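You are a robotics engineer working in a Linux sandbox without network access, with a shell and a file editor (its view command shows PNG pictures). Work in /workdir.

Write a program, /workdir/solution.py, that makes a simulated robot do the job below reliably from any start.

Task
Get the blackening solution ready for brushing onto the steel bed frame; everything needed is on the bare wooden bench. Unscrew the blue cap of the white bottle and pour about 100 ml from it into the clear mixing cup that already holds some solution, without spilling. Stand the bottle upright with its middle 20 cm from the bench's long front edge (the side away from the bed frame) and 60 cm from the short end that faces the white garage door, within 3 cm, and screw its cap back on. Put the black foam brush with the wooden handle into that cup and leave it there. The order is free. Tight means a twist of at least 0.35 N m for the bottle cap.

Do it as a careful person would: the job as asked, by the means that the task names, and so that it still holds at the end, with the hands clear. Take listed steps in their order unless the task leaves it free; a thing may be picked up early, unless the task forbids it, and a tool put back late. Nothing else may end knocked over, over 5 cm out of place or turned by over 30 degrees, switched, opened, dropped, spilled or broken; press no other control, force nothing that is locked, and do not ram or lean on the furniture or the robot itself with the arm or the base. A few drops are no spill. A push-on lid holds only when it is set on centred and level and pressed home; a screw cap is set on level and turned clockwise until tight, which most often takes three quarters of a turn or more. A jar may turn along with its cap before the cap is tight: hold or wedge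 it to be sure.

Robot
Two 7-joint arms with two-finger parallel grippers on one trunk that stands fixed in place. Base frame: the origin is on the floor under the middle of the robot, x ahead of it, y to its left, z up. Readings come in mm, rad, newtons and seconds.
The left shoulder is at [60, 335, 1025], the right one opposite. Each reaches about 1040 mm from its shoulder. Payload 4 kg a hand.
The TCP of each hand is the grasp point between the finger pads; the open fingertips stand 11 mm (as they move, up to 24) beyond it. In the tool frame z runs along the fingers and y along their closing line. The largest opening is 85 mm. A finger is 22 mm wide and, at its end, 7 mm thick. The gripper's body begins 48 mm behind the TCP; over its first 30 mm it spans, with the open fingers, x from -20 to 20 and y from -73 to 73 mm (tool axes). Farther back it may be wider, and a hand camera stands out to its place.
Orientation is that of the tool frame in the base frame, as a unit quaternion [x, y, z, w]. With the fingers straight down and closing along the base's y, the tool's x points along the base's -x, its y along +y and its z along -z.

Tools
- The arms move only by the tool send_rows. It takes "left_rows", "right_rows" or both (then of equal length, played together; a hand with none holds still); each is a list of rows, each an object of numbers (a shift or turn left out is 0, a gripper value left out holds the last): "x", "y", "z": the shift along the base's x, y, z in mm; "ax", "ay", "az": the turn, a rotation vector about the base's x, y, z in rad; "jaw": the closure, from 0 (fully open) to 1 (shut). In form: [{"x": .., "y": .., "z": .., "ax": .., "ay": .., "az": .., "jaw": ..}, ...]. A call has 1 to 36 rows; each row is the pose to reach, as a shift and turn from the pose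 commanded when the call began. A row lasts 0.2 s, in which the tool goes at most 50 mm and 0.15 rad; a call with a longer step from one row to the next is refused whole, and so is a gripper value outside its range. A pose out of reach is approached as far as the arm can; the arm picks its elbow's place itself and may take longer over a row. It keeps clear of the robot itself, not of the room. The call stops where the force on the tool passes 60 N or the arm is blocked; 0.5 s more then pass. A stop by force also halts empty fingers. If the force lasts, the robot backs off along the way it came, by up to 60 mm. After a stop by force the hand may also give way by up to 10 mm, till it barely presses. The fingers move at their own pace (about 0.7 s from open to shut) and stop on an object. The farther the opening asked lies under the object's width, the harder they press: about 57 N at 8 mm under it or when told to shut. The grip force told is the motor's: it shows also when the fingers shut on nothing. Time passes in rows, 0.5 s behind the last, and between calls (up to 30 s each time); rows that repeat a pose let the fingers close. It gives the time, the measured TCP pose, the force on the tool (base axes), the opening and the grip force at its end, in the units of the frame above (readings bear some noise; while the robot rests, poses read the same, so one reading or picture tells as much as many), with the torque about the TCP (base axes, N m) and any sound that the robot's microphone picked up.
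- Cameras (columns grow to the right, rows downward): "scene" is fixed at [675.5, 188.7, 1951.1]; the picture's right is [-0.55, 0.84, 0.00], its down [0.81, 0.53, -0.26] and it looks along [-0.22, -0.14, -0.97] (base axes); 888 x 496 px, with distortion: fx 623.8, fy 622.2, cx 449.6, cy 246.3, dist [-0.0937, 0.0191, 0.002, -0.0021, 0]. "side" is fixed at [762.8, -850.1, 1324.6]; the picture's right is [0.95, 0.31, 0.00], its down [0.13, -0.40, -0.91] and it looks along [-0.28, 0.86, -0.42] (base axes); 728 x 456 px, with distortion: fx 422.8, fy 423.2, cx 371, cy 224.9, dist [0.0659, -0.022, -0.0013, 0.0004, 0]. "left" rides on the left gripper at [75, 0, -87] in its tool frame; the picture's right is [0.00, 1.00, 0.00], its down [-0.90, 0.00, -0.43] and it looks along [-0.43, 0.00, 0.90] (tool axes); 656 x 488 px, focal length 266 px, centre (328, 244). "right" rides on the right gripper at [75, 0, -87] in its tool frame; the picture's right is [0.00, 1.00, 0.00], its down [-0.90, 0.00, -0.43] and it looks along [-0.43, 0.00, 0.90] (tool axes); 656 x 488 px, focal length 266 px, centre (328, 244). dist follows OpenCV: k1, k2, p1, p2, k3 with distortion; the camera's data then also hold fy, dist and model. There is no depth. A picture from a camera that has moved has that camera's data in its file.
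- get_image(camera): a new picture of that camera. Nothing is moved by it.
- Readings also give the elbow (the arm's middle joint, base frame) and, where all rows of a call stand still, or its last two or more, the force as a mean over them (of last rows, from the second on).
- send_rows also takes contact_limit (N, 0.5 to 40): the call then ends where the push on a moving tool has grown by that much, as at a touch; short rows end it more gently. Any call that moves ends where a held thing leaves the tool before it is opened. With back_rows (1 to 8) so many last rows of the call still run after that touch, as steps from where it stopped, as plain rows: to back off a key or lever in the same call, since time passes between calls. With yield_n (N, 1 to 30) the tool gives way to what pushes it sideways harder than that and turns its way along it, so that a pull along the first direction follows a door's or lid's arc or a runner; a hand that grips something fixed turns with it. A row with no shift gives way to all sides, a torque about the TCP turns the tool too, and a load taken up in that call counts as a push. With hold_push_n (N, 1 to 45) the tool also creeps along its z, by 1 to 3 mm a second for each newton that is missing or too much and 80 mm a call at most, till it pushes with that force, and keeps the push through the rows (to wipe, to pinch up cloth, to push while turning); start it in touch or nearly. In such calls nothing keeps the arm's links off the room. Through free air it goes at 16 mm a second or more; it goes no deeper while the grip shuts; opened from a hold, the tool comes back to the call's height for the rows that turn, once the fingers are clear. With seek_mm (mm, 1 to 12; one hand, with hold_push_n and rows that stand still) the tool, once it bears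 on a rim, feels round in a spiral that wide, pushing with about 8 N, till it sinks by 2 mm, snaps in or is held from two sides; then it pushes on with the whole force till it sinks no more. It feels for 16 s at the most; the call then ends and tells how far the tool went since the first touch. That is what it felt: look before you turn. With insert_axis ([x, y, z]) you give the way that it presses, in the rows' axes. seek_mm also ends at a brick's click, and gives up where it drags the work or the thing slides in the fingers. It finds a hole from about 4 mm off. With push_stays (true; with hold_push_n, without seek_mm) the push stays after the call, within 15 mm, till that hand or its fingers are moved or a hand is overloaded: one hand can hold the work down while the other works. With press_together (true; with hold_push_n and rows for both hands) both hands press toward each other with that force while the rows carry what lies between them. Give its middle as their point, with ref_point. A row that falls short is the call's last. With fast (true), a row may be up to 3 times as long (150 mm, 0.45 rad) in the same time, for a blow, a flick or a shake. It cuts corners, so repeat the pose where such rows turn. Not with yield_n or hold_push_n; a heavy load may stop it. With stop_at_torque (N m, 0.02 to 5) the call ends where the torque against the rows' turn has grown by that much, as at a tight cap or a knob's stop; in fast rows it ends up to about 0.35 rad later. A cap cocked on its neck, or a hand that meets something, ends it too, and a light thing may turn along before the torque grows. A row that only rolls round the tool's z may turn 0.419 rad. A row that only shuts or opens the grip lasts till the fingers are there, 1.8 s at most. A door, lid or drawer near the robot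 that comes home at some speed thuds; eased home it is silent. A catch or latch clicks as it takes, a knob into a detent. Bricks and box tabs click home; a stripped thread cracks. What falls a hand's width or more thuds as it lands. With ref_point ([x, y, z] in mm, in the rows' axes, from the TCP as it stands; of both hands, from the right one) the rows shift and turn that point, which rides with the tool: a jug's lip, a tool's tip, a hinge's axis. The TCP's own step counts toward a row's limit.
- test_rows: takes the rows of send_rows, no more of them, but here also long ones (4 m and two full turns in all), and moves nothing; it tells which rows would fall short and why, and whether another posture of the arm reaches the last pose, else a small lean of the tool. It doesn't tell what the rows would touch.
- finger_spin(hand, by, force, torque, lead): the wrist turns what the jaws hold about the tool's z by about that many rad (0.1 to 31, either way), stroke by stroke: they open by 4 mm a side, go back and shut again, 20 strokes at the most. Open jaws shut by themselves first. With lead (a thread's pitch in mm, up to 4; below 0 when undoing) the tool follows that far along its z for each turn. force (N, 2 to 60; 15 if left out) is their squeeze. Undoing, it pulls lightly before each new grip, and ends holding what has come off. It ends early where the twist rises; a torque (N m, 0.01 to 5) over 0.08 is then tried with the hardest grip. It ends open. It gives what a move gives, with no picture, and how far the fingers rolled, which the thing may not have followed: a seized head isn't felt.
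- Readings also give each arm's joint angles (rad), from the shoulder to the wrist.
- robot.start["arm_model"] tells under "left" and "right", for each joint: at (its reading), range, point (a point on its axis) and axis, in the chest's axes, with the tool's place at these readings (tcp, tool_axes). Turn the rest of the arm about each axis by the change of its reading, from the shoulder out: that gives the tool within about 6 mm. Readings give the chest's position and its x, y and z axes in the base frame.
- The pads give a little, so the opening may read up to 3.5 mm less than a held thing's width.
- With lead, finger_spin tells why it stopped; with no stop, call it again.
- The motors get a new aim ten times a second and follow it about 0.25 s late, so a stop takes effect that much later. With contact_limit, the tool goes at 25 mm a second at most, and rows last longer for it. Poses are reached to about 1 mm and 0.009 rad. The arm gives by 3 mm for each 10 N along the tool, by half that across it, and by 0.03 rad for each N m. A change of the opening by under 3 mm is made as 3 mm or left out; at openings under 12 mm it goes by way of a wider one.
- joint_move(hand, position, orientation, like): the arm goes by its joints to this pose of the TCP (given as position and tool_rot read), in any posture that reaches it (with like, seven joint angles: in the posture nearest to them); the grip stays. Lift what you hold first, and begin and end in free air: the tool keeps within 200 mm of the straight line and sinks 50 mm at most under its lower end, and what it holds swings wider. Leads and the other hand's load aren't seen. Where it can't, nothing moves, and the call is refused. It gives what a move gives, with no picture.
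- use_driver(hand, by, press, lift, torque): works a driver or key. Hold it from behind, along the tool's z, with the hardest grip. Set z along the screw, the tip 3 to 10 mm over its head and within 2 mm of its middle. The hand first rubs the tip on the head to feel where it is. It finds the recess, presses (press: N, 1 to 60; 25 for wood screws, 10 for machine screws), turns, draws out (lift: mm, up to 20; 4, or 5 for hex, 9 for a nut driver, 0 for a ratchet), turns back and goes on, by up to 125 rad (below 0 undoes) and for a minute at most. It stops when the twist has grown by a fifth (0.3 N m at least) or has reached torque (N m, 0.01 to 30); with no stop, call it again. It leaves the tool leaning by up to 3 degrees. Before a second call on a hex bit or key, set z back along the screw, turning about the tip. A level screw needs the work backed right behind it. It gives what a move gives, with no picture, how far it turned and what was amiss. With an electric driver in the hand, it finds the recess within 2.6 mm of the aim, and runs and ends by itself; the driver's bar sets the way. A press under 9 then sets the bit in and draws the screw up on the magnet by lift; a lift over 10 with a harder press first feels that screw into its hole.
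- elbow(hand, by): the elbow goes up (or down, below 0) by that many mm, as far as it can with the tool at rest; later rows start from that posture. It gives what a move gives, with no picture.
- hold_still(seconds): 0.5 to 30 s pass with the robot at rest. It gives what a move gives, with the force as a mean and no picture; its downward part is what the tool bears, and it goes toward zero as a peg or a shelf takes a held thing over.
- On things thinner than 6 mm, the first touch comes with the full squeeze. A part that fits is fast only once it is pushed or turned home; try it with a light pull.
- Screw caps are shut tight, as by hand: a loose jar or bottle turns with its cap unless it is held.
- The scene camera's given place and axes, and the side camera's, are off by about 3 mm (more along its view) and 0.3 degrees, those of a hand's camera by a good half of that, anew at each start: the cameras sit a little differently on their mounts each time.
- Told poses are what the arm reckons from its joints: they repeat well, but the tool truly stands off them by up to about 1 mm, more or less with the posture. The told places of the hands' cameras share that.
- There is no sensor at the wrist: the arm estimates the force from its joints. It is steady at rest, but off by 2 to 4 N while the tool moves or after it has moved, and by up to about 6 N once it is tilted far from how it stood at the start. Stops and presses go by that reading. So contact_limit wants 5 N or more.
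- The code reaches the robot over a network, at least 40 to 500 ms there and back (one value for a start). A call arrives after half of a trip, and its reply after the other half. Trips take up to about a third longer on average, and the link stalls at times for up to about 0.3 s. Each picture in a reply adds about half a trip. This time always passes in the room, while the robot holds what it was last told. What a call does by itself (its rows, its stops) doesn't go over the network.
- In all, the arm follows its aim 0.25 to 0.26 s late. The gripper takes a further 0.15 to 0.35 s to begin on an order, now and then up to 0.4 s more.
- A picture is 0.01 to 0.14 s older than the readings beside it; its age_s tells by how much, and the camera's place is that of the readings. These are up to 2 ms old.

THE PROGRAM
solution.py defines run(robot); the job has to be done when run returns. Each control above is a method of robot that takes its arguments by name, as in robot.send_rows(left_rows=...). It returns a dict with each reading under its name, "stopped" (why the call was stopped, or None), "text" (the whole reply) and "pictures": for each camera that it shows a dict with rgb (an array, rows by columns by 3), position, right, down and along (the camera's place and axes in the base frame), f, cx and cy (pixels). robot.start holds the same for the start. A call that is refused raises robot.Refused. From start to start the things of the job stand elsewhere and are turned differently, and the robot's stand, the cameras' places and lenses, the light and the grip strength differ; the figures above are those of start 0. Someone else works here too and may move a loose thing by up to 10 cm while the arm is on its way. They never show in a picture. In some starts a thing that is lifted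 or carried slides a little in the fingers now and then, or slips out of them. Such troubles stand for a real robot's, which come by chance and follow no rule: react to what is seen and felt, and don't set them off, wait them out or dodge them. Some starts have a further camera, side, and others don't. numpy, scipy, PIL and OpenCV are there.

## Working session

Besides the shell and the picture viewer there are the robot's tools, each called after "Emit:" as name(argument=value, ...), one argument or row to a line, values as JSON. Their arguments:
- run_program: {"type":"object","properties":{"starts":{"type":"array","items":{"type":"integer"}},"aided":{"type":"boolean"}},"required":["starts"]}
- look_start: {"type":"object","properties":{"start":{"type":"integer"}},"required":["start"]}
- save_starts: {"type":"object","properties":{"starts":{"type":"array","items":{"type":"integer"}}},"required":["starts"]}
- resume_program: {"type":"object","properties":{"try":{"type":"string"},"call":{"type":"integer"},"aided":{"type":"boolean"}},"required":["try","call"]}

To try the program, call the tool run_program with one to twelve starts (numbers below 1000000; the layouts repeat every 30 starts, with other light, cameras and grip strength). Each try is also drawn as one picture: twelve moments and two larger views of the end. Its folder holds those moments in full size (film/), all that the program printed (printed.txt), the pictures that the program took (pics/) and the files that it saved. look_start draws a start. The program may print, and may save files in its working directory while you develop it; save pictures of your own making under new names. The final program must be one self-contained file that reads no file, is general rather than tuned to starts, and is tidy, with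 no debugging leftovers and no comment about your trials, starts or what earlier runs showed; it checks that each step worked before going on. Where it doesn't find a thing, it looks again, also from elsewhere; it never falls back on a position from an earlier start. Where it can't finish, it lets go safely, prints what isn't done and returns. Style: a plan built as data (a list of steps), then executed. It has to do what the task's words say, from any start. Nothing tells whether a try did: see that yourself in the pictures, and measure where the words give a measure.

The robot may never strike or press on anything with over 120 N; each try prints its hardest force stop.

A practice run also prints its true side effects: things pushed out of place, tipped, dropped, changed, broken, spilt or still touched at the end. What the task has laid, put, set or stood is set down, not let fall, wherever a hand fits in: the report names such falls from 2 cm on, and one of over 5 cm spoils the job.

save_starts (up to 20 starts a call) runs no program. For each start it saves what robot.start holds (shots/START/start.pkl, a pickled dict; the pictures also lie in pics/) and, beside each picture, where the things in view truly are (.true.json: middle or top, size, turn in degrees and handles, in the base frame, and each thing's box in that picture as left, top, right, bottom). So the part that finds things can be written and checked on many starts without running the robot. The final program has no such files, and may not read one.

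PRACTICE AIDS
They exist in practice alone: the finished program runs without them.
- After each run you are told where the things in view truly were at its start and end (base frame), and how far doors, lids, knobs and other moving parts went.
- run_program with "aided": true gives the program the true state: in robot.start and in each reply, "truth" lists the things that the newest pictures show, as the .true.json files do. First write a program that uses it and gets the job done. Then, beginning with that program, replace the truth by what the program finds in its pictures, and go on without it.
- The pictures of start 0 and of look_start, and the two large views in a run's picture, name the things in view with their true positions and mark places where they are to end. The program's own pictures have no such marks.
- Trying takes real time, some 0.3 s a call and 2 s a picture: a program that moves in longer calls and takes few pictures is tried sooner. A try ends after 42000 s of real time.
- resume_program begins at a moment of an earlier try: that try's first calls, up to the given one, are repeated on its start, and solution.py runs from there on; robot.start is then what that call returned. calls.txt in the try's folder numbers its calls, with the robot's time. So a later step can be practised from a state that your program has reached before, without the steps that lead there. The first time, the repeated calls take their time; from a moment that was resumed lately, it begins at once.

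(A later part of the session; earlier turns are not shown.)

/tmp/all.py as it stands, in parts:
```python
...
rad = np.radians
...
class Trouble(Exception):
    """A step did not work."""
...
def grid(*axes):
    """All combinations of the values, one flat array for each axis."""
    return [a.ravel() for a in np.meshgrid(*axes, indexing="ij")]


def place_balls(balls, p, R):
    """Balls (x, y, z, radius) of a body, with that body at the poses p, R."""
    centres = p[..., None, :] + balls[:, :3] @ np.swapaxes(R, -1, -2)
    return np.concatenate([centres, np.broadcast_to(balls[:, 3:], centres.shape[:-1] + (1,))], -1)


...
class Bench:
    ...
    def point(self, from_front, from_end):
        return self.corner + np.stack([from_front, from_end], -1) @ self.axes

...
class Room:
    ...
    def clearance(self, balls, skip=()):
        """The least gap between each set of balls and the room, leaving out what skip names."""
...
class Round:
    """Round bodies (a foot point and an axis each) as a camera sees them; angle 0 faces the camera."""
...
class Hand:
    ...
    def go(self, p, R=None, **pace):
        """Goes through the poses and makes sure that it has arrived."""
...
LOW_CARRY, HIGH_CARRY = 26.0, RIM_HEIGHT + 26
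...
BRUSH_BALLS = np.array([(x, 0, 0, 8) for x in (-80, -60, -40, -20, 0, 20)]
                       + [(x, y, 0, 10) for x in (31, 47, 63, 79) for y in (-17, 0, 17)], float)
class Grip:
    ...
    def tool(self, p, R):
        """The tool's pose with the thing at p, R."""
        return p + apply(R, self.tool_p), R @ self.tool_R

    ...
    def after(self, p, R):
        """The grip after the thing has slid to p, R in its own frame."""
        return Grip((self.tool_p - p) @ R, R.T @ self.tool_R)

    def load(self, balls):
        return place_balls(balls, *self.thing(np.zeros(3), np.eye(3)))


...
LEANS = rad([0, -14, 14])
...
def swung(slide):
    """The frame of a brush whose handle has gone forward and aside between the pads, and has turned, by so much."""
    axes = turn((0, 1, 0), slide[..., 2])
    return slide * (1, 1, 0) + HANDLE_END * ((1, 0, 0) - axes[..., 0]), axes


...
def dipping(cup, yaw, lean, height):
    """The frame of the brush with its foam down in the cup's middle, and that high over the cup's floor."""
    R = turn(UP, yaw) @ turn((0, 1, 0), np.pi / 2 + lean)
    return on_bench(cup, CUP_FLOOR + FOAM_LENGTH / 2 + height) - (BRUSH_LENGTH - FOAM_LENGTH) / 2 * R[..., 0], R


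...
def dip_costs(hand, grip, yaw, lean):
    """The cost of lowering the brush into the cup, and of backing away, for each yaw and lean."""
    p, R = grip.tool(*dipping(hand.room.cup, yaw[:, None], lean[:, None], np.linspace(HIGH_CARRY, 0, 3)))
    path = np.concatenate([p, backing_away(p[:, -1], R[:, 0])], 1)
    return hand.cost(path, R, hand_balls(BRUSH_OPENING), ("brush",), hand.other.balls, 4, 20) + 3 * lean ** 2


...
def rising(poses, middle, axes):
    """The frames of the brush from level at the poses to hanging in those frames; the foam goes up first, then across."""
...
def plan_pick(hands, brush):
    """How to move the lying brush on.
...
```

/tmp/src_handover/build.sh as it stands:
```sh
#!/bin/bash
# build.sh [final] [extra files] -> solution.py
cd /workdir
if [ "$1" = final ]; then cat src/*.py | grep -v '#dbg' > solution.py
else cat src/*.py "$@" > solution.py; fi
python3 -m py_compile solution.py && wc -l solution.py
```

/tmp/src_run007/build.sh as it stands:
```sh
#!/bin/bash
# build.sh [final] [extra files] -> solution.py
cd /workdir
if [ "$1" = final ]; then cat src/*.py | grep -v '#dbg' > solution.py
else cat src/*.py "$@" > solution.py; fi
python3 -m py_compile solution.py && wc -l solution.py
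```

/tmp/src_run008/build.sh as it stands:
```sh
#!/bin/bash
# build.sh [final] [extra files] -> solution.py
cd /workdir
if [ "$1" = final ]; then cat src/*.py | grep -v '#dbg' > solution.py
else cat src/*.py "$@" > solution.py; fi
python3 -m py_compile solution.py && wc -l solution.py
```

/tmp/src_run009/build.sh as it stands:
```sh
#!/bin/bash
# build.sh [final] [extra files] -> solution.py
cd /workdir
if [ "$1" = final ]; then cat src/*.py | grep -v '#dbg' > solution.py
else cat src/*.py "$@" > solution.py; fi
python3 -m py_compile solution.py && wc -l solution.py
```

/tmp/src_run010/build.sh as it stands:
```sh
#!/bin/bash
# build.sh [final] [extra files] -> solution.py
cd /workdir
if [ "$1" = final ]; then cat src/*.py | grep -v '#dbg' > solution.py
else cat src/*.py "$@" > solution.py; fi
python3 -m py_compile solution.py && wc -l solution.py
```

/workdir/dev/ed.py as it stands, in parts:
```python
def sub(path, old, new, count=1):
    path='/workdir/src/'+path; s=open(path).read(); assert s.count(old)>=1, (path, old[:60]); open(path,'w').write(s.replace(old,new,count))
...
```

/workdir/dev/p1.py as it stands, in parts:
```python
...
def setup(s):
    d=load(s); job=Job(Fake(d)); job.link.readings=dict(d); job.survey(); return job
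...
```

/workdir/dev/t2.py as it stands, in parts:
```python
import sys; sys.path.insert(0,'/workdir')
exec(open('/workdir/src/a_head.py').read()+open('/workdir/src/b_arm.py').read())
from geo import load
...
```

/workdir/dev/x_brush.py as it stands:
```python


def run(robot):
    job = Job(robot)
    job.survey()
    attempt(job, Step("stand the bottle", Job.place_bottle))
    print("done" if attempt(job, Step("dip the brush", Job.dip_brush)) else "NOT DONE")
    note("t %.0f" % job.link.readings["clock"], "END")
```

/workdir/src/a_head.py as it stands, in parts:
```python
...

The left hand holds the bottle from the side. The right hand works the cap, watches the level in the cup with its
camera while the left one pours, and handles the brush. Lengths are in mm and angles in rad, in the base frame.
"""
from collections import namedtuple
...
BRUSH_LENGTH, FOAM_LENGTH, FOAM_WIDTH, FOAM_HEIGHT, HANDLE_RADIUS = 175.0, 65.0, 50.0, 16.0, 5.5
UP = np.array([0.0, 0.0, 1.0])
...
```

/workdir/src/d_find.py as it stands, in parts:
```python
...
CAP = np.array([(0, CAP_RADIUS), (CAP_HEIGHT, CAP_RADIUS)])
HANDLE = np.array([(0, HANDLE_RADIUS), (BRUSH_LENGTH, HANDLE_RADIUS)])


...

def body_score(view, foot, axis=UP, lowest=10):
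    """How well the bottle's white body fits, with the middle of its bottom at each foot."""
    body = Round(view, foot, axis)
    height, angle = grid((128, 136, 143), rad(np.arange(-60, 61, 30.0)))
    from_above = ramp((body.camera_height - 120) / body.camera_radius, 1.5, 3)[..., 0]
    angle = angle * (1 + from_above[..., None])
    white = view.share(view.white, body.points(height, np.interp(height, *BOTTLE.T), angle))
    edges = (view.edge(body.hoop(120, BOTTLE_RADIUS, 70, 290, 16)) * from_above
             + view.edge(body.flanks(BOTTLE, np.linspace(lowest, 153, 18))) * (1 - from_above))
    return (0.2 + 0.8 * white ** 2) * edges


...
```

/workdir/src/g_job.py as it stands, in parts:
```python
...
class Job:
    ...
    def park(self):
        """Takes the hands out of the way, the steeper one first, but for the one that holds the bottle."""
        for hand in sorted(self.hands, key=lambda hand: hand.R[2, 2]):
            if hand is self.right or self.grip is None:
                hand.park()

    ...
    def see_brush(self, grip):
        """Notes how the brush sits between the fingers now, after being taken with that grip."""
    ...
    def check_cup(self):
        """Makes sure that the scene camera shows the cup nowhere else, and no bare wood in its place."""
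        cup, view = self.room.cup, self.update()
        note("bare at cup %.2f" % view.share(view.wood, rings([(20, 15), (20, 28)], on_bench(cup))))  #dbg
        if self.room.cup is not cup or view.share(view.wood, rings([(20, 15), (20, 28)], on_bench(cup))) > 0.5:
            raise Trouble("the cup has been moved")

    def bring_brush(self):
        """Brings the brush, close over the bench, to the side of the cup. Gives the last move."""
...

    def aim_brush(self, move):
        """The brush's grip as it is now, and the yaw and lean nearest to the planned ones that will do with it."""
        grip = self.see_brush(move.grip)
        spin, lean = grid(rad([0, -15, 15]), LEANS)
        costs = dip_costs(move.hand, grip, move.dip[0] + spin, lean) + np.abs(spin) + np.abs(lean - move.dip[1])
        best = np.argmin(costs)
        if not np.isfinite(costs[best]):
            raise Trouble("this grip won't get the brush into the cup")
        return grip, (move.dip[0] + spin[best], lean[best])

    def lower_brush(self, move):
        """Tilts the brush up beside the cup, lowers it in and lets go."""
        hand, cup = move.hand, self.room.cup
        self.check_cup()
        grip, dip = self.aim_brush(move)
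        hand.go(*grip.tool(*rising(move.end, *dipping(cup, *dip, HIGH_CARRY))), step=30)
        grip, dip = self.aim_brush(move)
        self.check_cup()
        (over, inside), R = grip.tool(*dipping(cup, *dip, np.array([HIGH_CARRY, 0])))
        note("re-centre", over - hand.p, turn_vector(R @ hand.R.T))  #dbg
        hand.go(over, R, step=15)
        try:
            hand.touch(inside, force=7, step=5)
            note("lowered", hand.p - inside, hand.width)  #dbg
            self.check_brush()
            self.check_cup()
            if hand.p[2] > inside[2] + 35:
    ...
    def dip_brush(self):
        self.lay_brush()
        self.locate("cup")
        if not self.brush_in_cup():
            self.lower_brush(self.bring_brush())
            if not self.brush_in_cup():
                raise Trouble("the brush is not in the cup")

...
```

```bash
cd /workdir && python3 - <<'EOF'
import sys; sys.path.insert(0,'dev')
from ed import *
sub('src/g_job.py','''    def aim_brush(self, move):
        """The brush's grip as it is now, and the yaw and lean nearest to the planned ones that will do with it."""
        grip = self.see_brush(move.grip)
        spin, lean = grid(rad([0, -15, 15]), LEANS)
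        costs = dip_costs(move.hand, grip, move.dip[0] + spin, lean) + np.abs(spin) + np.abs(lean - move.dip[1])
        best = np.argmin(costs)
        if not np.isfinite(costs[best]):
            raise Trouble("this grip won't get the brush into the cup")
        return grip, (move.dip[0] + spin[best], lean[best])

    def lower_brush(self, move):
        """Tilts the brush up beside the cup, lowers it in and lets go."""
        hand, cup = move.hand, self.room.cup
        self.check_cup()
        grip, dip = self.aim_brush(move)
        hand.go(*grip.tool(*rising(move.end, *dipping(cup, *dip, HIGH_CARRY))), step=30)
        grip, dip = self.aim_brush(move)
        self.check_cup()
        (over, inside), R = grip.tool(*dipping(cup, *dip, np.array([HIGH_CARRY, 0])))
''','''    def aim_brush(self, move):
        """The brush's grip as it is now, and the yaw and lean nearest to the planned ones that will do with it."""
        grip = self.see_brush(move.grip)
        spin, lean = grid(rad([0, -15, 15]), LEANS)
        costs = dip_costs(move.hand, grip, move.dip[0] + spin, lean) + np.abs(spin) + np.abs(lean - move.dip[1])
        best = np.argmin(costs)
        if not np.isfinite(costs[best]):
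            raise Trouble("this grip won't get the brush into the cup")
        return grip, (move.dip[0] + spin[best], lean[best])

    def raise_brush(self, move):
        """Tilts the level brush up beside the cup, till it hangs over that."""
        self.check_cup()
        self.aim_brush(move)
        p, R = move.grip.tool(*rising(move.end, *dipping(self.room.cup, *move.dip, HIGH_CARRY)))
        if self.room.clearance(place_balls(move.hand.load, p[1:], R[1:])).min() < 0:
            raise Trouble("the brush has swung too far between the fingers")
        move.hand.go(p, R, step=30)

    def lower_brush(self, move):
        """Lowers the hanging brush into the cup and lets go."""
        hand = move.hand
        grip, dip = self.aim_brush(move)
        self.check_cup()
        (over, inside), R = grip.tool(*dipping(self.room.cup, *dip, np.array([HIGH_CARRY, 0])))
''')
sub('src/g_job.py','''            self.lower_brush(self.bring_brush())
''','''            move = self.bring_brush()
            self.raise_brush(move)
            self.lower_brush(move)
''')
EOF
src/build.sh dev/x_brush.py
cat > /tmp/q3.py <<'EOF'
import sys; sys.path.insert(0,'/workdir/dev')
from p1 import *
for s in map(int,sys.argv[1:]):
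    job=setup(s); room=job.room; park(job.left); park(job.right); room.bottle=room.bench.point(200.,600.); out=[s]
    for _ in range(4):
        move=plan_pick(job.hands,room.brush); room.brush=move.end
        if move.dip is not None: break
    room.brush=None; hand=move.hand
    for piv in (0,0.1,0.15,0.2,0.3,-0.15):
        g=move.grip.after(*swung(np.array([0,0,piv])))
        p, R = move.grip.tool(*rising(move.end, *dipping(room.cup, *move.dip, HIGH_CARRY)))
        c=room.clearance(place_balls(g.load(BRUSH_BALLS), p[1:], R[1:]))
        out+=['| %.2f: %.0f@%d'%(piv,c.min(),c.argmin())]
    print(*out,flush=True)
EOF
(python3 /tmp/q3.py 0 2 4 6 8 10 12 14 > /tmp/o1.txt 2>&1 &  python3 /tmp/q3.py 13 20 28 23 1 3 5 7 > /tmp/o2.txt 2>&1; wait); cat /tmp/o1.txt /tmp/o2.txt
```

```text
2243 solution.py
0 | 0.00: 25@6 | 0.10: 21@6 | 0.15: 20@7 | 0.20: 20@7 | 0.30: 11@0 | -0.15: 28@9
2 | 0.00: 25@2 | 0.10: 17@6 | 0.15: 13@6 | 0.20: 10@6 | 0.30: 4@6 | -0.15: 25@2
4 | 0.00: 25@6 | 0.10: 20@6 | 0.15: 19@6 | 0.20: 19@7 | 0.30: 11@0 | -0.15: 28@9
6 | 0.00: 26@7 | 0.10: 23@7 | 0.15: 23@7 | 0.20: 24@8 | 0.30: 11@0 | -0.15: 28@9
8 | 0.00: 25@6 | 0.10: 21@6 | 0.15: 20@7 | 0.20: 20@7 | 0.30: 11@0 | -0.15: 28@9
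10 | 0.00: 25@6 | 0.10: 19@6 | 0.15: 18@6 | 0.20: 19@7 | 0.30: 11@0 | -0.15: 28@9
12 | 0.00: 25@6 | 0.10: 19@6 | 0.15: 17@6 | 0.20: 18@6 | 0.30: 11@0 | -0.15: 28@9
14 | 0.00: 25@6 | 0.10: 22@6 | 0.15: 20@7 | 0.20: 21@7 | 0.30: 11@0 | -0.15: 28@9
13 | 0.00: 21@0 | 0.10: 16@5 | 0.15: 13@6 | 0.20: 11@6 | 0.30: 11@0 | -0.15: 22@1
20 | 0.00: 26@6 | 0.10: 18@6 | 0.15: 16@6 | 0.20: 14@7 | 0.30: 11@0 | -0.15: 34@9
28 | 0.00: 25@6 | 0.10: 19@6 | 0.15: 16@6 | 0.20: 14@6 | 0.30: 11@0 | -0.15: 28@9
23 | 0.00: 25@6 | 0.10: 19@6 | 0.15: 16@6 | 0.20: 14@6 | 0.30: 11@0 | -0.15: 28@9
1 | 0.00: 25@6 | 0.10: 22@6 | 0.15: 20@7 | 0.20: 20@7 | 0.30: 11@0 | -0.15: 28@9
3 | 0.00: 25@6 | 0.10: 22@6 | 0.15: 20@7 | 0.20: 21@7 | 0.30: 11@0 | -0.15: 28@9
5 | 0.00: 25@6 | 0.10: 19@6 | 0.15: 17@6 | 0.20: 15@6 | 0.30: 11@0 | -0.15: 28@9
7 | 0.00: 26@7 | 0.10: 22@7 | 0.15: 20@7 | 0.20: 19@7 | 0.30: 11@0 | -0.15: 28@9Traceback (most recent call last):
  File "<stdin>", line 3, in <module>
  File "/workdir/dev/ed.py", line 2, in sub
    path='/workdir/src/'+path; s=open(path).read(); assert s.count(old)>=1, (path, old[:60]); open(path,'w').write(s.replace(old,new,count))
                                 ~~~~^^^^^^
FileNotFoundError: [Errno 2] No such file or directory: '/workdir/src/src/g_job.py'
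```

```bash
cd /workdir && python3 - <<'EOF'
import sys; sys.path.insert(0,'dev')
from ed import *
sub('g_job.py','''    def lower_brush(self, move):
        """Tilts the brush up beside the cup, lowers it in and lets go."""
        hand, cup = move.hand, self.room.cup
        self.check_cup()
        grip, dip = self.aim_brush(move)
        hand.go(*grip.tool(*rising(move.end, *dipping(cup, *dip, HIGH_CARRY))), step=30)
        grip, dip = self.aim_brush(move)
        self.check_cup()
        (over, inside), R = grip.tool(*dipping(cup, *dip, np.array([HIGH_CARRY, 0])))
''','''    def raise_brush(self, move):
        """Tilts the level brush up beside the cup, till it hangs over that."""
        self.check_cup()
        self.aim_brush(move)
        p, R = move.grip.tool(*rising(move.end, *dipping(self.room.cup, *move.dip, HIGH_CARRY)))
        if self.room.clearance(place_balls(move.hand.load, p[1:], R[1:])).min() < 3:
            raise Trouble("the brush has swung too far between the fingers")
        move.hand.go(p, R, step=30)

    def lower_brush(self, move):
        """Lowers the hanging brush into the cup and lets go."""
        hand = move.hand
        grip, dip = self.aim_brush(move)
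        self.check_cup()
        (over, inside), R = grip.tool(*dipping(self.room.cup, *dip, np.array([HIGH_CARRY, 0])))
''')
sub('g_job.py','''            self.lower_brush(self.bring_brush())
''','''            move = self.bring_brush()
            self.raise_brush(move)
            self.lower_brush(move)
''')
sub('d_find.py','''HANDLE = np.array([(0, HANDLE_RADIUS), (BRUSH_LENGTH, HANDLE_RADIUS)])
''','')
sub('d_find.py','def body_score(view, foot, axis=UP, lowest=10):','def body_score(view, foot):')
sub('d_find.py','''    body = Round(view, foot, axis)
    height, angle = grid((128, 136, 143)''','''    body = Round(view, foot)
    height, angle = grid((128, 136, 143)''')
sub('d_find.py','np.linspace(lowest, 153, 18)','np.linspace(10, 153, 18)')
sub('a_head.py','''The left hand holds the bottle from the side. The right hand works the cap, watches the level in the cup with its
camera while the left one pours, and handles the brush. Lengths are in mm and angles in rad, in the base frame.
''','''The left hand holds the bottle from the side. The right hand works the cap, and watches the level in the cup with its
camera while the left one pours. Whichever hand reaches better takes the brush. Lengths are in mm and angles in rad,
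in the base frame.
''')
EOF
grep -n "HANDLE\b\|body_score(" src/*.py; src/build.sh; cp -r src /tmp/src_ctx6a; (python3 dev/p1.py 0 1 2 3 4 5 6 7 8 9 10 11 12 13 14 > /tmp/o1.txt 2>&1 & python3 dev/p1.py 15 16 17 18 19 20 21 22 23 24 25 26 27 28 29 > /tmp/o2.txt 2>&1; wait); cat /tmp/o1.txt /tmp/o2.txt | cut -c1-260; cat dev/p1.py
```

```text
src/d_find.py:101:def body_score(view, foot):
src/d_find.py:148:    return np.sqrt(body_score(view, on_bench(xy)) * top_score(view, xy))
src/d_find.py:153:    body = body_score(view, on_bench(xy))
2243 solution.py
 0 err b2 c3 br2 0.3(0,0,1.2) take 0 0.0 0.7(0,180,2.9) here 0.8 0.5(0,0,1.9) cap 573,-491 0.6(0,110,0.8) 0.2(0,0,0.5) pour plan cost 0.70 yaw -50 side 1 eye 100 277 0.5(0,50,1.4) 0.5(50,0,1.4) 
      ->548,-41,-65 0.0 0.2(0,0,0.5) 0.9(0,50,5.2) 0.4(50,0,1.1) goal gap 39 yaw -55 lift 26 0.9(260,0,3.0) 
     brush plan 2.97 right along 0 pitch 90 rolled 0 by [-35.   -51.14   1.05] to [120. 910.] yaw -82 RELAY 0.6(0,0,4.9) 0.2(0,0,0.6) 
     brush plan 2.07 left along -66 pitch 58 rolled 0 by [ 21.62 528.53   2.79] to [140.9  381.44] yaw 77 spin 39 lean 0 0.6(0,110,1.3) 0.3(110,0,1.0) t10
 1 err b7 c5 br6 0.2(0,0,1.3) take -25 0.0 0.6(0,110,2.9) here inf ->589,-138,-20 0.0 lift 26 0.4(0,50,1.9) cap 574,-438 0.5(50,50,0.6) 0.2(0,0,0.6) pour plan cost 0.51 yaw -20 side 1 eye 100 277 0.6(0,50,1.4) 0.6(50,0,1.4) 
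      ->569,-108,-20 0.0 0.2(0,0,0.6) 0.9(0,50,5.2) 0.3(0,0,1.0) goal gap 39 yaw 0 lift 26 0.8(180,0,2.9) 
     brush plan 1.80 left along -66 pitch 58 rolled 0 by [-26.63 458.14   1.4 ] to [122.29 422.23] yaw 71 spin 40 lean 0 0.7(0,110,1.8) 0.3(110,0,0.9) t9
 2 err b1 c2 br1 0.2(0,0,0.8) take -25 0.0 0.5(0,110,2.5) here inf ->601,-193,-20 0.0 lift 26 0.4(0,50,1.8) cap 626,-493 0.5(50,50,0.5) 0.2(0,0,0.6) pour plan cost 0.14 yaw -50 side 1 eye 100 277 0.4(0,50,1.1) 0.4(50,0,1.2) 
      ->601,-133,-50 0.0 0.2(0,0,0.8) 0.9(0,50,5.2) 0.3(0,0,1.0) goal gap 30 yaw 0 lift 26 0.8(180,0,2.8) 
     brush plan 5.38 right along -62 pitch 90 rolled 0 by [-37.     1.16  -1.4 ] to [160. 850.] yaw -19 RELAY 0.3(0,0,1.3) 0.2(0,0,0.7) 
     brush plan 4.29 left along -68 pitch 42 rolled 0 by [-32.05 325.69   0.7 ] to [128.69 524.24] yaw 20 spin 40 lean -14 0.8(50,110,1.7) 0.3(50,0,0.7) t11
 3 err b9 c10 br9 0.3(0,0,1.2) take -55 0.0 0.6(0,50,3.0) here inf ->629,-218,-50 0.1 lift 26 0.4(0,50,1.9) cap 674,-508 0.5(50,50,0.5) 0.2(0,0,0.8) pour plan cost 0.09 yaw -29 side 1 eye 100 277 0.6(0,50,1.3) 0.6(50,0,1.3) 
      ->629,-218,-35 0.1 0.2(0,0,0.8) 0.9(0,50,5.2) 0.3(0,0,0.8) goal gap 35 yaw -35 lift 26 0.7(110,0,2.8) 
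     brush plan 3.77 right along 0 pitch 90 rolled 0 by [ -3.99 -25.88   1.05] to [160. 790.] yaw -52 RELAY 0.6(0,0,4.4) 0.3(0,0,0.8) 
     brush plan 2.95 left along -66 pitch 58 rolled 0 by [-63.82 462.15   2.09] to [ 95.4  327.96] yaw 67 spin 39 lean 0 0.7(0,110,1.3) 0.3(110,0,0.9) t9
 4 err b9 c8 br9 0.3(0,0,1.2) take 10 0.0 0.6(0,50,3.0) here inf ->632,-198,10 0.1 lift 26 0.4(0,0,1.9) cap 647,-638 0.6(50,50,0.7) 0.2(0,0,0.8) pour plan cost 0.09 yaw -29 side 1 eye 100 277 0.6(0,50,1.3) 0.6(50,0,1.3) 
      ->632,-198,-35 0.1 0.2(0,0,0.8) 0.9(0,50,5.2) 0.3(0,0,0.8) goal gap 35 yaw -35 lift 26 0.7(180,0,2.9) 
     brush plan 4.67 right along 0 pitch 90 rolled 0 by [-12.69 149.25   1.4 ] to [160. 850.] yaw -54 RELAY 0.6(0,0,4.5) 0.3(0,0,0.8) 
     brush plan 3.32 left along -66 pitch 58 rolled 0 by [-105.37  474.02    2.09] to [ 54.81 375.94] yaw 65 spin 39 lean 0 0.7(0,110,1.3) 0.4(110,0,0.9) t10
 5 err b7 c8 br8 0.3(0,0,1.2) take -60 0.0 0.7(0,180,3.1) here inf ->629,-196,-65 0.1 lift 26 0.4(0,50,1.9) cap 672,-536 0.5(50,50,0.6) 0.2(0,0,0.8) pour plan cost 0.20 yaw -40 side 1 eye 100 277 0.5(0,50,1.1) 0.5(50,0,1.1) 
      ->629,-196,-35 0.1 0.2(0,0,0.8) 0.9(0,50,5.2) 0.3(0,0,0.8) goal gap 80 yaw -35 lift 26 0.7(180,0,2.9) 
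     brush plan 3.72 right along 0 pitch 90 rolled 0 by [ 5.04 44.58 -2.44] to [120. 850.] yaw -71 RELAY 0.3(0,0,1.2) 0.2(0,0,0.7) 
     brush plan 2.58 left along -66 pitch 58 rolled 0 by [-30.64 695.58  -0.35] to [ 85.94 154.58] yaw -91 spin -39 lean 0 0.6(0,110,1.2) 0.5(110,0,1.3) t11
 6 err b7 c7 br6 0.3(0,0,1.2) take 30 0.0 0.7(0,50,3.2) here inf ->600,-130,10 0.0 lift 26 0.4(0,0,1.8) cap 625,-590 0.6(50,50,0.8) 0.2(0,0,0.7) pour plan cost 0.18 yaw -50 side 1 eye 100 277 0.6(0,50,1.5) 0.6(50,0,1.5) 
      ->600,-130,-50 0.0 0.2(0,0,0.7) 0.9(0,50,5.2) 0.3(0,0,1.0) goal gap 74 yaw -50 lift 26 0.8(110,0,2.9) 
     brush plan 2.69 right along -65 pitch 70 rolled 0 by [ 64.02 594.48  -0.35] to [120. 370.] yaw 77 RELAY 0.2(0,0,0.7) 0.5(110,0,1.1) 
     brush plan 0.46 left along -66 pitch 58 rolled 0 by [-7.39  2.81  0.  ] to [112.61 367.2 ] yaw 77 spin 40 lean 0 0.5(0,50,2.0) 0.3(110,0,1.0) t7
 7 err b8 c7 br9 0.3(0,0,1.2) take -5 0.0 0.7(0,180,2.8) here 0.1 0.4(0,50,1.9) cap 626,-444 0.6(50,50,0.7) 0.2(0,0,0.6) pour plan cost 0.22 yaw -59 side 1 eye 100 277 0.4(0,50,1.1) 0.4(50,0,1.2) 
      ->601,-154,-50 0.0 0.2(0,0,0.8) 0.8(0,50,5.2) 0.3(0,0,0.9) goal gap 65 yaw 5 lift 26 0.8(180,0,2.9) 
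     brush plan 3.29 right along 0 pitch 90 rolled 1 by [-26.09  28.54  -2.44] to [160. 790.] yaw 86 RELAY 0.3(0,0,1.7) 0.3(0,0,0.8) 
     brush plan 2.32 right along -66 pitch 58 rolled 0 by [-116.84  129.72    0.  ] to [ 43.19 660.25] yaw 86 spin 80 lean 0 0.5(0,0,3.8) 0.6(110,0,1.9) t11
 8 err b3 c4 br5 0.3(0,0,1.2) take 0 0.0 0.6(0,50,2.8) here inf ->627,-220,-5 0.1 lift 26 0.4(0,0,1.9) cap 672,-530 0.5(50,50,0.5) 0.2(0,0,0.8) pour plan cost 0.14 yaw -29 side 1 eye 100 277 0.6(0,50,1.3) 0.6(50,0,1.3) 
      ->627,-190,-35 0.1 0.2(0,0,0.8) 0.9(0,50,5.2) 0.3(0,0,0.9) goal gap 47 yaw -35 lift 26 0.7(110,0,2.9) 
     brush plan 3.83 right along 3 pitch 110 rolled 0 by [-120.28   18.98    0.7 ] to [120. 790.] yaw -76 RELAY 0.6(0,0,4.3) 0.3(0,0,0.8) 
     brush plan 2.72 left along -66 pitch 58 rolled 0 by [-54.29 399.18   2.79] to [ 65.19 390.89] yaw 83 spin 39 lean 0 0.6(0,110,1.1) 0.3(110,0,1.1) t9
 9 err b2 c2 br5 0.3(0,0,2.1) take -10 0.0 0.6(0,110,2.8) here 0.3 0.4(0,50,1.8) cap 626,-402 0.5(50,50,0.5) 0.2(0,0,0.6) pour plan cost 0.16 yaw -40 side 1 eye 100 277 0.4(0,50,1.5) 0.4(50,0,0.8) 
      ->600,-152,-35 0.0 0.2(0,0,1.0) 0.8(0,50,5.2) 0.3(0,0,0.9) goal gap 47 yaw 25 lift 26 1.0(110,0,3.1) 
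     brush plan 2.59 right along 0 pitch 90 rolled 1 by [ 33.72 239.68  -1.4 ] to [160. 790.] yaw 91 RELAY 0.3(0,0,2.2) 0.2(0,0,0.7) 
     brush plan 1.42 right along -66 pitch 58 rolled 0 by [-63.62 140.21   0.35] to [ 96.79 649.6 ] yaw 111 spin 39 lean 0 0.5(0,0,3.6) 0.6(110,0,1.7) t10
10 err b3 c4 br2 0.2(0,0,0.7) take -5 0.0 0.6(0,110,2.9) here inf ->601,-126,-5 0.0 lift 26 0.4(0,50,1.8) cap 624,-446 0.5(50,50,0.6) 0.2(0,0,0.6) pour plan cost 0.12 yaw -40 side 1 eye 100 277 0.5(0,50,1.2) 0.5(50,0,1.2) 
      ->601,-126,-35 0.0 0.2(0,0,0.6) 0.9(0,50,5.2) 0.3(0,0,1.0) goal gap 30 yaw -45 lift 26 0.8(180,0,2.9) 
     brush plan 3.42 right along 0 pitch 90 rolled 1 by [-3.44 12.81  2.44] to [160. 790.] yaw -49 RELAY 0.5(0,50,2.7) 0.3(0,0,0.8) 
     brush plan 2.43 left along -66 pitch 58 rolled 0 by [-89.99 306.37   2.09] to [ 67.81 484.29] yaw 70 spin 39 lean 0 0.6(0,110,1.3) 0.4(110,0,1.0) t10
11 err b3 c3 br3 0.3(0,0,1.2) take -80 0.0 0.6(0,50,3.0) here inf ->551,-51,-80 0.0 lift 26 0.4(0,0,1.9) cap 575,-561 0.7(0,110,0.9) 0.2(0,0,0.6) pour plan cost 0.40 yaw -20 side 1 eye 120 264 0.8(50,110,1.5) 0.8(110,50,1.5) 
      ->571,-111,-20 0.0 0.2(0,0,0.6) 0.9(0,50,5.2) 0.3(0,0,1.0) goal gap 27 yaw 0 lift 26 0.8(180,0,2.9) 
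     brush plan 2.50 right along -65 pitch 70 rolled 0 by [ 12.07 660.44   0.  ] to [160. 310.] yaw 72 RELAY 0.2(0,0,0.5) 0.6(110,0,1.3) 
     brush plan 0.38 left along -66 pitch 58 rolled 0 by [  8.27 -13.96   0.35] to [168.29 323.95] yaw 92 spin 40 lean 0 0.4(0,0,2.2) 0.3(110,0,1.0) t10
12 err b3 c5 br1 0.3(0,0,1.2) take -35 0.0 0.5(0,50,2.9) here inf ->630,-192,-35 0.1 lift 26 0.4(0,50,1.9) cap 675,-492 0.5(50,50,0.5) 0.2(0,0,0.8) pour plan cost 0.35 yaw -20 side 1 eye 120 264 0.6(0,50,1.4) 0.6(50,0,1.4) 
      ->630,-192,-20 0.1 0.2(0,0,0.8) 0.9(0,50,5.2) 0.3(0,0,0.8) goal gap 30 yaw -20 lift 26 0.7(110,0,2.9) 
     brush plan 4.03 right along 0 pitch 90 rolled 1 by [32.79 12.31  2.09] to [160. 850.] yaw -62 RELAY 0.4(0,0,2.5) 0.3(0,0,0.8) 
     brush plan 3.10 left along -66 pitch 58 rolled 0 by [-94.31 545.83   2.44] to [ 64.34 304.4 ] yaw 77 spin 40 lean 0 0.7(0,110,1.2) 0.3(110,0,1.0) t8
13 err b4 c4 br5 0.2(0,0,0.9) take -10 0.0 0.7(0,110,2.8) here inf ->598,-149,-5 0.0 lift 26 0.4(0,50,1.8) cap 623,-559 0.6(50,50,0.7) 0.2(0,0,0.7) pour plan cost 0.13 yaw -50 side 1 eye 100 277 0.4(0,50,1.5) 0.4(50,0,0.9) 
      ->598,-119,-50 0.0 0.2(0,0,1.0) 0.9(0,50,5.2) 0.3(0,0,1.0) goal gap 30 yaw -20 lift 26 0.7(180,0,2.9) 
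     brush plan 5.61 right along 0 pitch 90 rolled 0 by [ 9.18 45.5  -1.75] to [160. 850.] yaw -60 RELAY 0.3(0,0,1.6) 0.2(0,0,0.7) 
     brush plan 4.70 left along -66 pitch 58 rolled 0 by [-75.8  330.89   1.75] to [ 84.08 519.14] yaw 39 spin 39 lean -14 0.7(0,180,1.4) 0.3(50,0,0.7) t10
14 err b7 c9 br7 0.3(0,0,1.1) take -15 0.0 0.6(0,180,2.6) here 0.9 ->602,-148,-20 0.0 lift 26 0.4(0,50,1.8) cap 626,-598 0.6(50,50,0.8) 0.2(0,0,0.7) pour plan cost 0.14 yaw -50 side 1 eye 100 277 0.5(0,50,1.3) 0.5(50,0,1.1) 
      ->602,-148,-50 0.0 0.2(0,0,0.8) 0.9(0,50,5.2) 0.3(0,0,0.9) goal gap 57 yaw -50 lift 26 0.9(260,0,2.9) 
     brush plan 3.51 right along -62 pitch 90 rolled 0 by [ 39.27 251.31   0.  ] to [200. 730.] yaw -12 RELAY 0.3(0,0,2.4) 0.4(110,0,0.8) 
     brush plan 2.39 left along -66 pitch 58 rolled 0 by [-123.32  297.99    1.4 ] to [ 75.93 432.33] yaw 67 spin 39 lean 0 0.6(0,110,1.5) 0.3(110,0,1.0) t8
15 err b6 c6 br3 0.3(0,0,1.2) take 20 0.0 0.7(0,50,3.1) here inf ->630,-207,10 0.1 lift 26 0.4(0,0,1.8) cap 660,-587 0.6(0,110,0.6) 0.4(110,0,0.8) pour plan cost 0.16 yaw -40 side 1 eye 100 277 0.5(0,50,1.3) 0.5(50,0,1.3) 
      ->630,-207,-35 0.1 0.4(0,110,0.9) 0.9(110,0,5.2) 0.3(0,0,0.8) goal gap 50 yaw -35 lift 26 0.7(180,0,2.9) 
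     brush plan 4.73 right along -56 pitch 130 rolled 0 by [-84.6   27.4    0.35] to [120. 790.] yaw -69 RELAY 0.7(0,0,3.8) 0.4(0,0,1.0) 
     brush plan 2.66 left along -66 pitch 58 rolled 0 by [-30.93 346.97   2.44] to [ 89.43 443.  ] yaw 70 spin 39 lean 0 0.5(0,110,1.1) 0.3(110,0,1.0) t10
16 err b9 c9 br9 0.3(0,0,1.2) take -20 0.0 0.6(0,110,2.7) here inf ->593,-133,-20 0.0 lift 26 0.4(0,50,1.8) cap 608,-633 0.6(50,50,0.9) 0.2(0,0,0.7) pour plan cost 0.22 yaw -59 side 1 eye 100 277 0.5(0,50,1.5) 0.5(50,0,1.5) 
      ->593,-133,-50 0.0 0.2(0,0,0.7) 0.9(0,50,5.2) 0.3(0,0,1.0) goal gap 53 yaw -10 lift 26 0.8(180,0,2.9) 
     brush plan 2.79 right along -62 pitch 90 rolled 0 by [ 19.17 588.3   -0.35] to [160. 430.] yaw 56 RELAY 0.2(0,0,0.7) 0.5(50,0,1.3v) 
     brush plan 0.91 left along -66 pitch 58 rolled 0 by [-23.47  -6.39   0.  ] to [136.53 436.43] yaw 56 spin 39 lean 0 0.5(0,110,1.9) 0.3(110,0,0.9) t13
17 err b3 c4 br4 0.3(0,0,1.6) take -35 0.0 0.5(0,110,2.8) here inf ->599,-194,-35 0.0 lift 26 0.4(0,50,1.8) cap 623,-594 0.6(50,50,0.7) 0.2(0,0,0.7) pour plan cost 0.06 yaw -29 side 1 eye 100 277 0.4(0,50,1.3) 0.4(50,0,0.9) 
      ->600,-134,-35 0.0 0.2(0,0,0.9) 0.9(0,50,5.2) 0.3(0,0,1.0) goal gap 39 yaw 10 lift 26 0.8(180,0,2.9) 
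     brush plan 3.03 right along 0 pitch 90 rolled 0 by [ 46.62 161.91   1.4 ] to [160. 790.] yaw -47 RELAY 0.5(0,0,4.5) 0.3(0,0,0.8) 
     brush plan 1.90 left along -66 pitch 58 rolled 0 by [-51.72 561.61  -0.7 ] to [105.98 228.61] yaw -87 spin -40 lean 0 0.6(0,110,1.3) 0.5(110,0,1.5) t8
18 err b8 c7 br7 0.2(0,0,0.6) take -95 1.0 1.0(0,110,3.9) here inf ->618,-368,-65 0.0 lift 50 0.3(0,50,1.9) cap 623,-628 0.5(50,50,0.4) 0.2(0,0,0.8) pour plan cost 0.21 yaw -59 side 1 eye 100 277 0.4(0,50,1.6) 0.4(50,0,0.9) 
      ->578,-98,-5 0.1 0.2(0,0,1.1) 0.9(0,50,5.2) 0.3(0,0,1.0) goal gap 30 yaw 29 lift 26 1.0(110,0,3.1) 
     brush plan 1.35 right along -66 pitch 58 rolled 0 by [-29.58  42.14   1.4 ] to [ 94.12 698.12] yaw 109 spin 39 lean 0 0.3(0,0,1.3) 0.6(110,0,1.9) t9
19 err b6 c4 br8 0.3(0,0,2.6) take -35 0.0 0.6(0,110,2.8) here 1.1 ->612,-244,-35 0.0 lift 26 0.4(0,50,1.9) cap 578,-644 0.6(50,50,0.7) 0.2(0,0,0.7) pour plan cost 0.12 yaw -50 side 1 eye 100 277 0.4(0,50,1.6) 0.4(50,0,0.8) 
      ->552,-184,-50 0.0 0.2(0,0,1.1) 0.9(0,50,5.2) 0.3(0,0,0.9) goal gap 47 yaw 29 lift 26 1.0(110,0,3.2) 
     brush plan 1.71 right along -67 pitch 49 rolled 0 by [ 29.   365.94   1.05] to [ 97.75 666.88] yaw 104 spin 39 lean 0 0.2(0,0,0.7) 0.5(50,0,1.7) t7
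20 err b2 c4 br2 0.3(0,0,1.3) take 15 0.0 0.8(0,110,3.2) here inf ->597,-79,10 0.1 lift 26 0.4(0,0,1.9) cap 622,-399 0.5(50,50,0.6) 0.2(0,0,0.6) pour plan cost 0.23 yaw -50 side 1 eye 100 277 0.5(0,50,1.4) 0.5(50,0,1.4) 
      ->597,-79,-50 0.1 0.2(0,0,0.6) 0.9(0,50,5.2) 0.4(0,0,1.1) goal gap 50 yaw -45 lift 26 0.8(180,0,3.0) 
     brush plan 2.04 left along -66 pitch 58 rolled 0 by [ 26.49 412.68   1.75] to [129.95 395.47] yaw 57 spin 40 lean -14 0.5(0,50,1.4) 0.2(50,0,0.7) t8
21 err b7 c9 br5 0.3(0,0,1.3) take 15 0.0 0.8(0,110,3.1) here inf ->603,-139,10 0.0 lift 26 0.4(0,0,1.9) cap 628,-479 0.5(50,50,0.6) 0.2(0,0,0.6) pour plan cost 0.15 yaw -40 side 1 eye 100 277 0.5(0,50,1.2) 0.5(50,0,1.1) 
      ->603,-139,-50 0.0 0.2(0,0,0.8) 0.9(0,50,5.2) 0.3(0,0,1.0) goal gap 47 yaw -5 lift 26 0.7(180,0,2.9) 
     brush plan 3.12 right along -62 pitch 90 rolled 0 by [ 79.39 186.85  -0.7 ] to [200. 730.] yaw 8 RELAY 0.3(0,0,1.5) 0.3(0,0,0.9) 
     brush plan 2.06 left along -66 pitch 58 rolled 0 by [-121.47  206.71    1.05] to [ 78.17 523.49] yaw 68 spin 40 lean 0 0.6(0,110,1.6) 0.3(110,0,1.0) t12
22 err b8 c8 br8 0.2(0,0,0.6) take -65 0.0 0.7(0,180,3.1) here inf ->598,-120,-65 0.0 lift 26 0.4(0,50,1.9) cap 622,-480 0.5(50,50,0.6) 0.2(0,0,0.6) pour plan cost 0.06 yaw -29 side 1 eye 100 277 0.5(0,50,1.2) 0.5(50,0,1.2) 
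      ->598,-150,-35 0.0 0.2(0,0,0.6) 0.9(0,50,5.2) 0.3(0,0,0.9) goal gap 76 yaw -35 lift 26 0.7(180,0,3.0) 
     brush plan 3.24 right along 0 pitch 90 rolled 0 by [121.16  35.96   1.05] to [160. 790.] yaw -48 RELAY 0.5(0,0,4.3) 0.2(0,0,0.7) 
     brush plan 2.03 left along -66 pitch 58 rolled 0 by [-58.16 429.46   2.09] to [101.02 360.65] yaw 71 spin 39 lean 0 0.7(0,110,1.4) 0.3(110,0,1.0) t9
23 err b1 c1 br1 0.3(0,0,1.1) take -55 0.0 0.8(0,180,3.2) here inf ->631,-220,-50 0.1 lift 149 0.4(0,50,1.8) cap 676,-510 0.5(50,50,0.5) 0.2(0,0,0.8) pour plan cost 0.09 yaw -29 side 1 eye 100 277 0.4(0,50,1.3) 0.4(50,0,0.9) 
      ->631,-220,-35 0.1 0.2(0,0,0.9) 0.9(0,50,5.2) 0.3(0,0,0.8) goal gap 30 yaw 25 lift 26 0.9(110,0,3.0) 
     brush plan 4.43 left along 3 pitch 110 rolled 1 by [ 79.63 283.77   0.35] to [120. 250.] yaw -83 RELAY 0.6(0,50,2.9) 0.3(0,0,0.9) 
     brush plan 2.00 left along -66 pitch 58 rolled 0 by [-61.85 -42.55  -0.35] to [ 58.13 292.52] yaw -103 spin -40 lean 0 0.5(0,0,4.0) 0.5(110,0,1.5) t10
24 err b4 c5 br9 0.3(0,0,1.2) take 15 0.0 0.7(0,110,2.9) here inf ->600,-140,10 0.0 lift 26 0.4(0,0,1.9) cap 626,-500 0.6(50,50,0.6) 0.2(0,0,0.6) pour plan cost 0.22 yaw -50 side 1 eye 100 277 0.5(0,50,1.4) 0.5(50,0,1.4) 
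      ->600,-140,-50 0.0 0.2(0,0,0.6) 0.9(0,50,5.2) 0.3(0,0,1.0) goal gap 30 yaw -5 lift 26 0.7(180,0,2.9) 
     brush plan 2.98 right along 0 pitch 90 rolled 0 by [ 73.73 116.96   1.4 ] to [160. 850.] yaw -74 RELAY 0.6(0,0,5.0) 0.3(0,0,0.7) 
     brush plan 1.96 left along -66 pitch 58 rolled 0 by [-31.3  429.77   2.44] to [129.96 420.14] yaw 65 spin 39 lean 0 0.6(0,180,1.1) 0.3(110,0,0.9) t10
25 err b1 c1 br3 0.3(0,0,1.2) take -50 0.0 0.6(0,110,2.8) here inf ->598,-122,-50 0.0 lift 26 0.4(0,50,1.9) cap 621,-482 0.5(50,50,0.6) 0.2(0,0,0.6) pour plan cost 0.10 yaw -40 side 1 eye 100 277 0.5(0,50,1.3) 0.5(50,0,1.3) 
      ->598,-122,-50 0.0 0.2(0,0,0.6) 0.9(0,50,5.2) 0.3(0,0,1.0) goal gap 27 yaw -50 lift 26 0.8(180,0,2.9) 
     brush plan 2.39 right along -62 pitch 90 rolled 0 by [-46.31 359.64  -0.35] to [120. 430.] yaw 62 RELAY 0.3(0,0,0.9) 0.5(110,0,1.2) 
     brush plan 0.70 left along -66 pitch 58 rolled 0 by [ 4.73 55.74  0.  ] to [124.49 374.24] yaw 62 spin 39 lean 0 0.5(0,50,1.9) 0.3(110,0,0.9) t8
26 err b5 c5 br7 0.2(0,0,1.2) take 5 0.0 0.7(0,110,3.1) here 0.9 ->601,-103,10 0.1 lift 26 0.4(0,0,1.8) cap 626,-433 0.5(50,50,0.6) 0.2(0,0,0.6) pour plan cost 0.07 yaw -29 side 1 eye 100 277 0.5(0,50,1.3) 0.4(50,0,0.9) 
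      ->601,-103,-35 0.1 0.2(0,0,0.9) 0.9(0,50,5.2) 0.3(0,0,1.0) goal gap 35 yaw -14 lift 26 0.8(260,0,2.9) 
     brush plan 4.54 right along -62 pitch 90 rolled 0 by [54.05 75.71 -2.44] to [160. 730.] yaw 4 RELAY 0.2(0,0,0.7) 0.3(0,0,0.9) 
     brush plan 3.17 left along -66 pitch 58 rolled 0 by [-120.51  304.64    1.4 ] to [ 39.05 425.53] yaw 84 spin 0 lean -14 0.6(0,110,1.6) 0.3(50,0,0.8) t11
27 err b6 c6 br5 0.3(0,0,1.2) take 5 0.0 0.6(0,110,2.8) here inf ->627,-194,10 0.1 lift 26 0.4(0,0,1.9) cap 672,-574 0.6(50,50,0.6) 0.2(0,0,0.8) pour plan cost 0.20 yaw -50 side 1 eye 100 277 0.6(0,50,1.4) 0.6(50,0,1.4) 
      ->627,-194,-50 0.1 0.2(0,0,0.8) 0.9(0,50,5.2) 0.3(0,0,0.8) goal gap 43 yaw -45 lift 26 0.7(110,0,2.8) 
     brush plan 3.66 right along 0 pitch 90 rolled 0 by [-14.16 112.79   1.4 ] to [120. 850.] yaw -74 RELAY 0.6(0,0,4.9) 0.2(0,0,0.7) 
     brush plan 2.57 left along -66 pitch 58 rolled 0 by [  4.47 514.46   2.44] to [124.09 335.54] yaw 65 spin 40 lean 0 0.6(0,110,1.2) 0.3(110,0,0.9) t10
28 err b6 c7 br5 0.2(0,0,0.7) take 0 0.0 0.6(0,110,2.8) here inf ->632,-203,-5 0.1 lift 26 0.4(0,0,1.8) cap 676,-503 0.5(50,50,0.5) 0.2(0,0,0.8) pour plan cost 0.08 yaw -29 side 1 eye 100 277 0.5(0,50,1.2) 0.4(50,0,0.9) 
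      ->632,-203,-35 0.1 0.2(0,0,0.8) 0.9(0,50,5.2) 0.3(0,0,0.8) goal gap 43 yaw 10 lift 26 0.8(180,0,2.8) 
     brush plan 3.65 right along 3 pitch 110 rolled 0 by [-83.84  63.78   0.7 ] to [120. 790.] yaw -76 RELAY 0.6(0,0,4.2) 0.3(0,0,0.8) 
     brush plan 2.56 left along -66 pitch 58 rolled 0 by [-38.53 504.98  -0.35] to [ 80.36 285.11] yaw -96 spin -40 lean 0 0.5(0,110,1.0) 0.5(110,0,1.4) t9
29 err b8 c10 br6 0.2(0,0,0.6) take -55 0.0 0.7(0,180,3.2) here inf ->627,-164,-50 0.1 lift 26 0.4(0,50,1.8) cap 671,-494 0.5(50,50,0.5) 0.2(0,0,0.8) pour plan cost 0.27 yaw -20 side 1 eye 100 277 0.5(0,50,1.3) 0.5(50,0,1.3) 
      ->627,-164,-20 0.1 0.2(0,0,0.7) 0.9(0,50,5.2) 0.3(0,0,0.9) goal gap 79 yaw -20 lift 26 0.7(180,0,2.9) 
     brush plan 4.25 right along 0 pitch 90 rolled 0 by [127.45  37.75   0.7 ] to [160. 850.] yaw -62 RELAY 0.5(0,0,4.2) 0.3(0,0,0.8) 
     brush plan 3.10 left along -66 pitch 58 rolled 0 by [-97.85 475.42   2.44] to [ 60.95 374.83] yaw 77 spin 39 lean 0 0.7(0,110,1.2) 0.4(110,0,1.0) t11
# offline planner test on saved starts
from lib import *
class Fake:
    class Refused(Exception): pass
    def __init__(s,d): s.start=d
    def get_image(s,camera): return {'pictures':s.start['pictures']}
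def put(hand,p,R,width=None):
    q,e,_=hand.arm.solve(p,R); r=hand.link.readings
    r[hand.name+'_position']=p; r[hand.name+'_tool_rot']=Rotation.from_matrix(R).as_quat(); r[hand.name+'_joint angles']=q; r[hand.name+'_elbow']=e
    if width is not None: r[hand.name+'_grip_width']=width
def trav(hand,p,R):
    c=hand.plan_travel(p,R); dq=np.abs(np.diff(np.vstack([hand.read('joint angles'),c[3]]),axis=0)).max(1).sum(); put(hand,p,R); return '%.1f(%d,%d,%.1f%s)'%(*c[:3],dq,'v'*(len(c[3])-1))
def park(h):
    rest=h.arm.shoulder + (305, np.sign(h.arm.shoulder[1]) * 215, 130)
    return trav(h,rest,h.upright(rest))
import lib; lib.note=lambda *a:None
def setup(s):
    d=load(s); job=Job(Fake(d)); job.link.readings=dict(d); job.survey(); return job
def hold(job): job.grip=SIDE_GRIP; job.left.load=SIDE_GRIP.load(BOTTLE_BALLS); job.room.bottle=None
def brush_chain(job,out):
    room=job.room
    for _ in range(3):
        lib.note=lambda *a:out.append('\n     '+' '.join(map(str,a)))
        move=plan_pick(job.hands,room.brush); lib.note=lambda *a:None
        hand,grip,pose,_,dip=move
        p,R=grip.tool(*level(room.brush)); job.link.readings[hand.name+'_grip_width']=64; out+=[trav(hand,way_in(p,R)[0],R)]
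        if dip is not None: break
        p,R=grip.tool(*level(pose)); room.brush=pose; put(hand,way_in(p,R)[0],R,64); out+=[park(hand)]
    else: raise Trouble('no dip')
    room.brush=None; put(hand,*grip.tool(*dipping(room.cup,*dip,HIGH_CARRY)),10); plan_sinking(hand,grip); room.dipped=True; p,R=grip.tool(*dipping(room.cup,*dip,0)); put(hand,backing_away(p,R)[-1],R,64); out+=[park(hand)]
def chain(job,out):
    L,Rr=job.hands; room=job.room
    try:
        out+=[park(Rr)]; yaws,costs=side_costs(L,room.bottle); k=cheapest(costs+np.abs(yaws-rad(-35))/8,'take'); yaw=yaws[k]
        out+=['take %.0f %.1f'%(np.degrees(yaw),costs[k]),trav(L,*side_approach(room.bottle,yaw,STAND_OFF))]
        put(L,*side_approach(room.bottle,yaw,0.),68.5); hold(job); place=job.bottle_place()
        c=work_costs(L,Rr,place[None])[0]; out+=['here %.1f'%c]
        if c>=0.9:
            place,(p,R)=plan_work_spot(L,Rr,job.grip,place); put(L,*side_approach(place[:2],place[3],0.)); out+=['->%d,%d,%d %.1f lift %d'%(*place[:2],np.degrees(place[3]),work_costs(L,Rr,place[None])[0],p[0,2]-883)]
        over=on_bench(place,CAP_TOP+CAP_LOOK); Rr.link.readings['right_grip_width']=52; out+=[trav(Rr,over,Rr.upright(over,0.54))]; Rr.load=CAP_BALLS; put(Rr,over,Rr.upright(over,0),33)
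        xy=plan_cap_spot(Rr); out+=['cap %d,%d'%tuple(xy),trav(Rr,on_bench(xy,75),Rr.upright(on_bench(xy,75)))]; Rr.load=NO_BALLS; room.cap=xy; put(Rr,on_bench(xy,107),Rr.R,52)
        out+=[park(Rr)]
        lib.note=lambda *a:out.append(' '.join(map(str,a[:1])))
        yaw,side,way,watch=plan_pour(L,Rr,job.grip,job.bottle_place(),[]); lib.note=lambda *a:None
        put(L,way[0][-1],way[1][-1]); eye=watch[0]+watch[1]@CAMERA_AT
        out+=['eye %d %d'%(norm(eye[:2]-room.cup),eye[2]-800),trav(Rr,*watch),park(Rr)]
        place,(p,R)=plan_work_spot(L,Rr,job.grip,job.bottle_place()); put(L,*side_approach(place[:2],place[3],0.)); out+=['\n      ->%d,%d,%d %.1f'%(*place[:2],np.degrees(place[3]),work_costs(L,Rr,place[None])[0])]
        over=on_bench(xy,CAP_HEIGHT+2+CAP_LOOK); out+=[trav(Rr,over,Rr.upright(over,0.54))]; put(Rr,over,Rr.upright(over,-2.6),33); Rr.load=CAP_BALLS; room.cap=None
        over=on_bench(place,CAP_TOP+CAP_LOOK); out+=[trav(Rr,over,Rr.upright(over,WRIST_END))]; Rr.load=NO_BALLS; out+=[park(Rr)]
        goal=room.bench.point(200.,600.); yaws,costs=side_costs(L,goal); ends=np.c_[np.tile(goal,(len(yaws),1)),0*yaws,yaws]
        e,(p,R)=best_carry(L,job.grip,place,ends,costs+np.abs(yaws-place[3])/8,'goal'); out+=['goal gap %d yaw %d lift %d'%(standing_gap(room,goal),np.degrees(e[3]),p[0,2]-883)]
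        job.grip=None; L.load=NO_BALLS; room.bottle=goal; put(L,*side_approach(goal,e[3],STAND_OFF),85); out+=[park(L)]
        brush_chain(job,out)
    except Trouble as e: out+=['TROUBLE',str(e)]
    return out
if __name__=='__main__':
  for s in map(int,sys.argv[1:]):
    t=time.time(); job=setup(s); room=job.room; out=['%2d'%s]; T=truth(s)
    out+=['err b%.0f c%.0f br%.0f'%tuple(norm(np.array(T[n]['centre'][:2])-getattr(room,k)[:2]) for n,k in (('blackener bottle','bottle'),('mixing cup','cup'),('foam brush','brush')))]
    print(*chain(job,out),'t%.0f'%(time.time()-t),flush=True)
```

```bash
cd /workdir && src/build.sh dev/x_brush.py
```

```text
2251 solution.py
```

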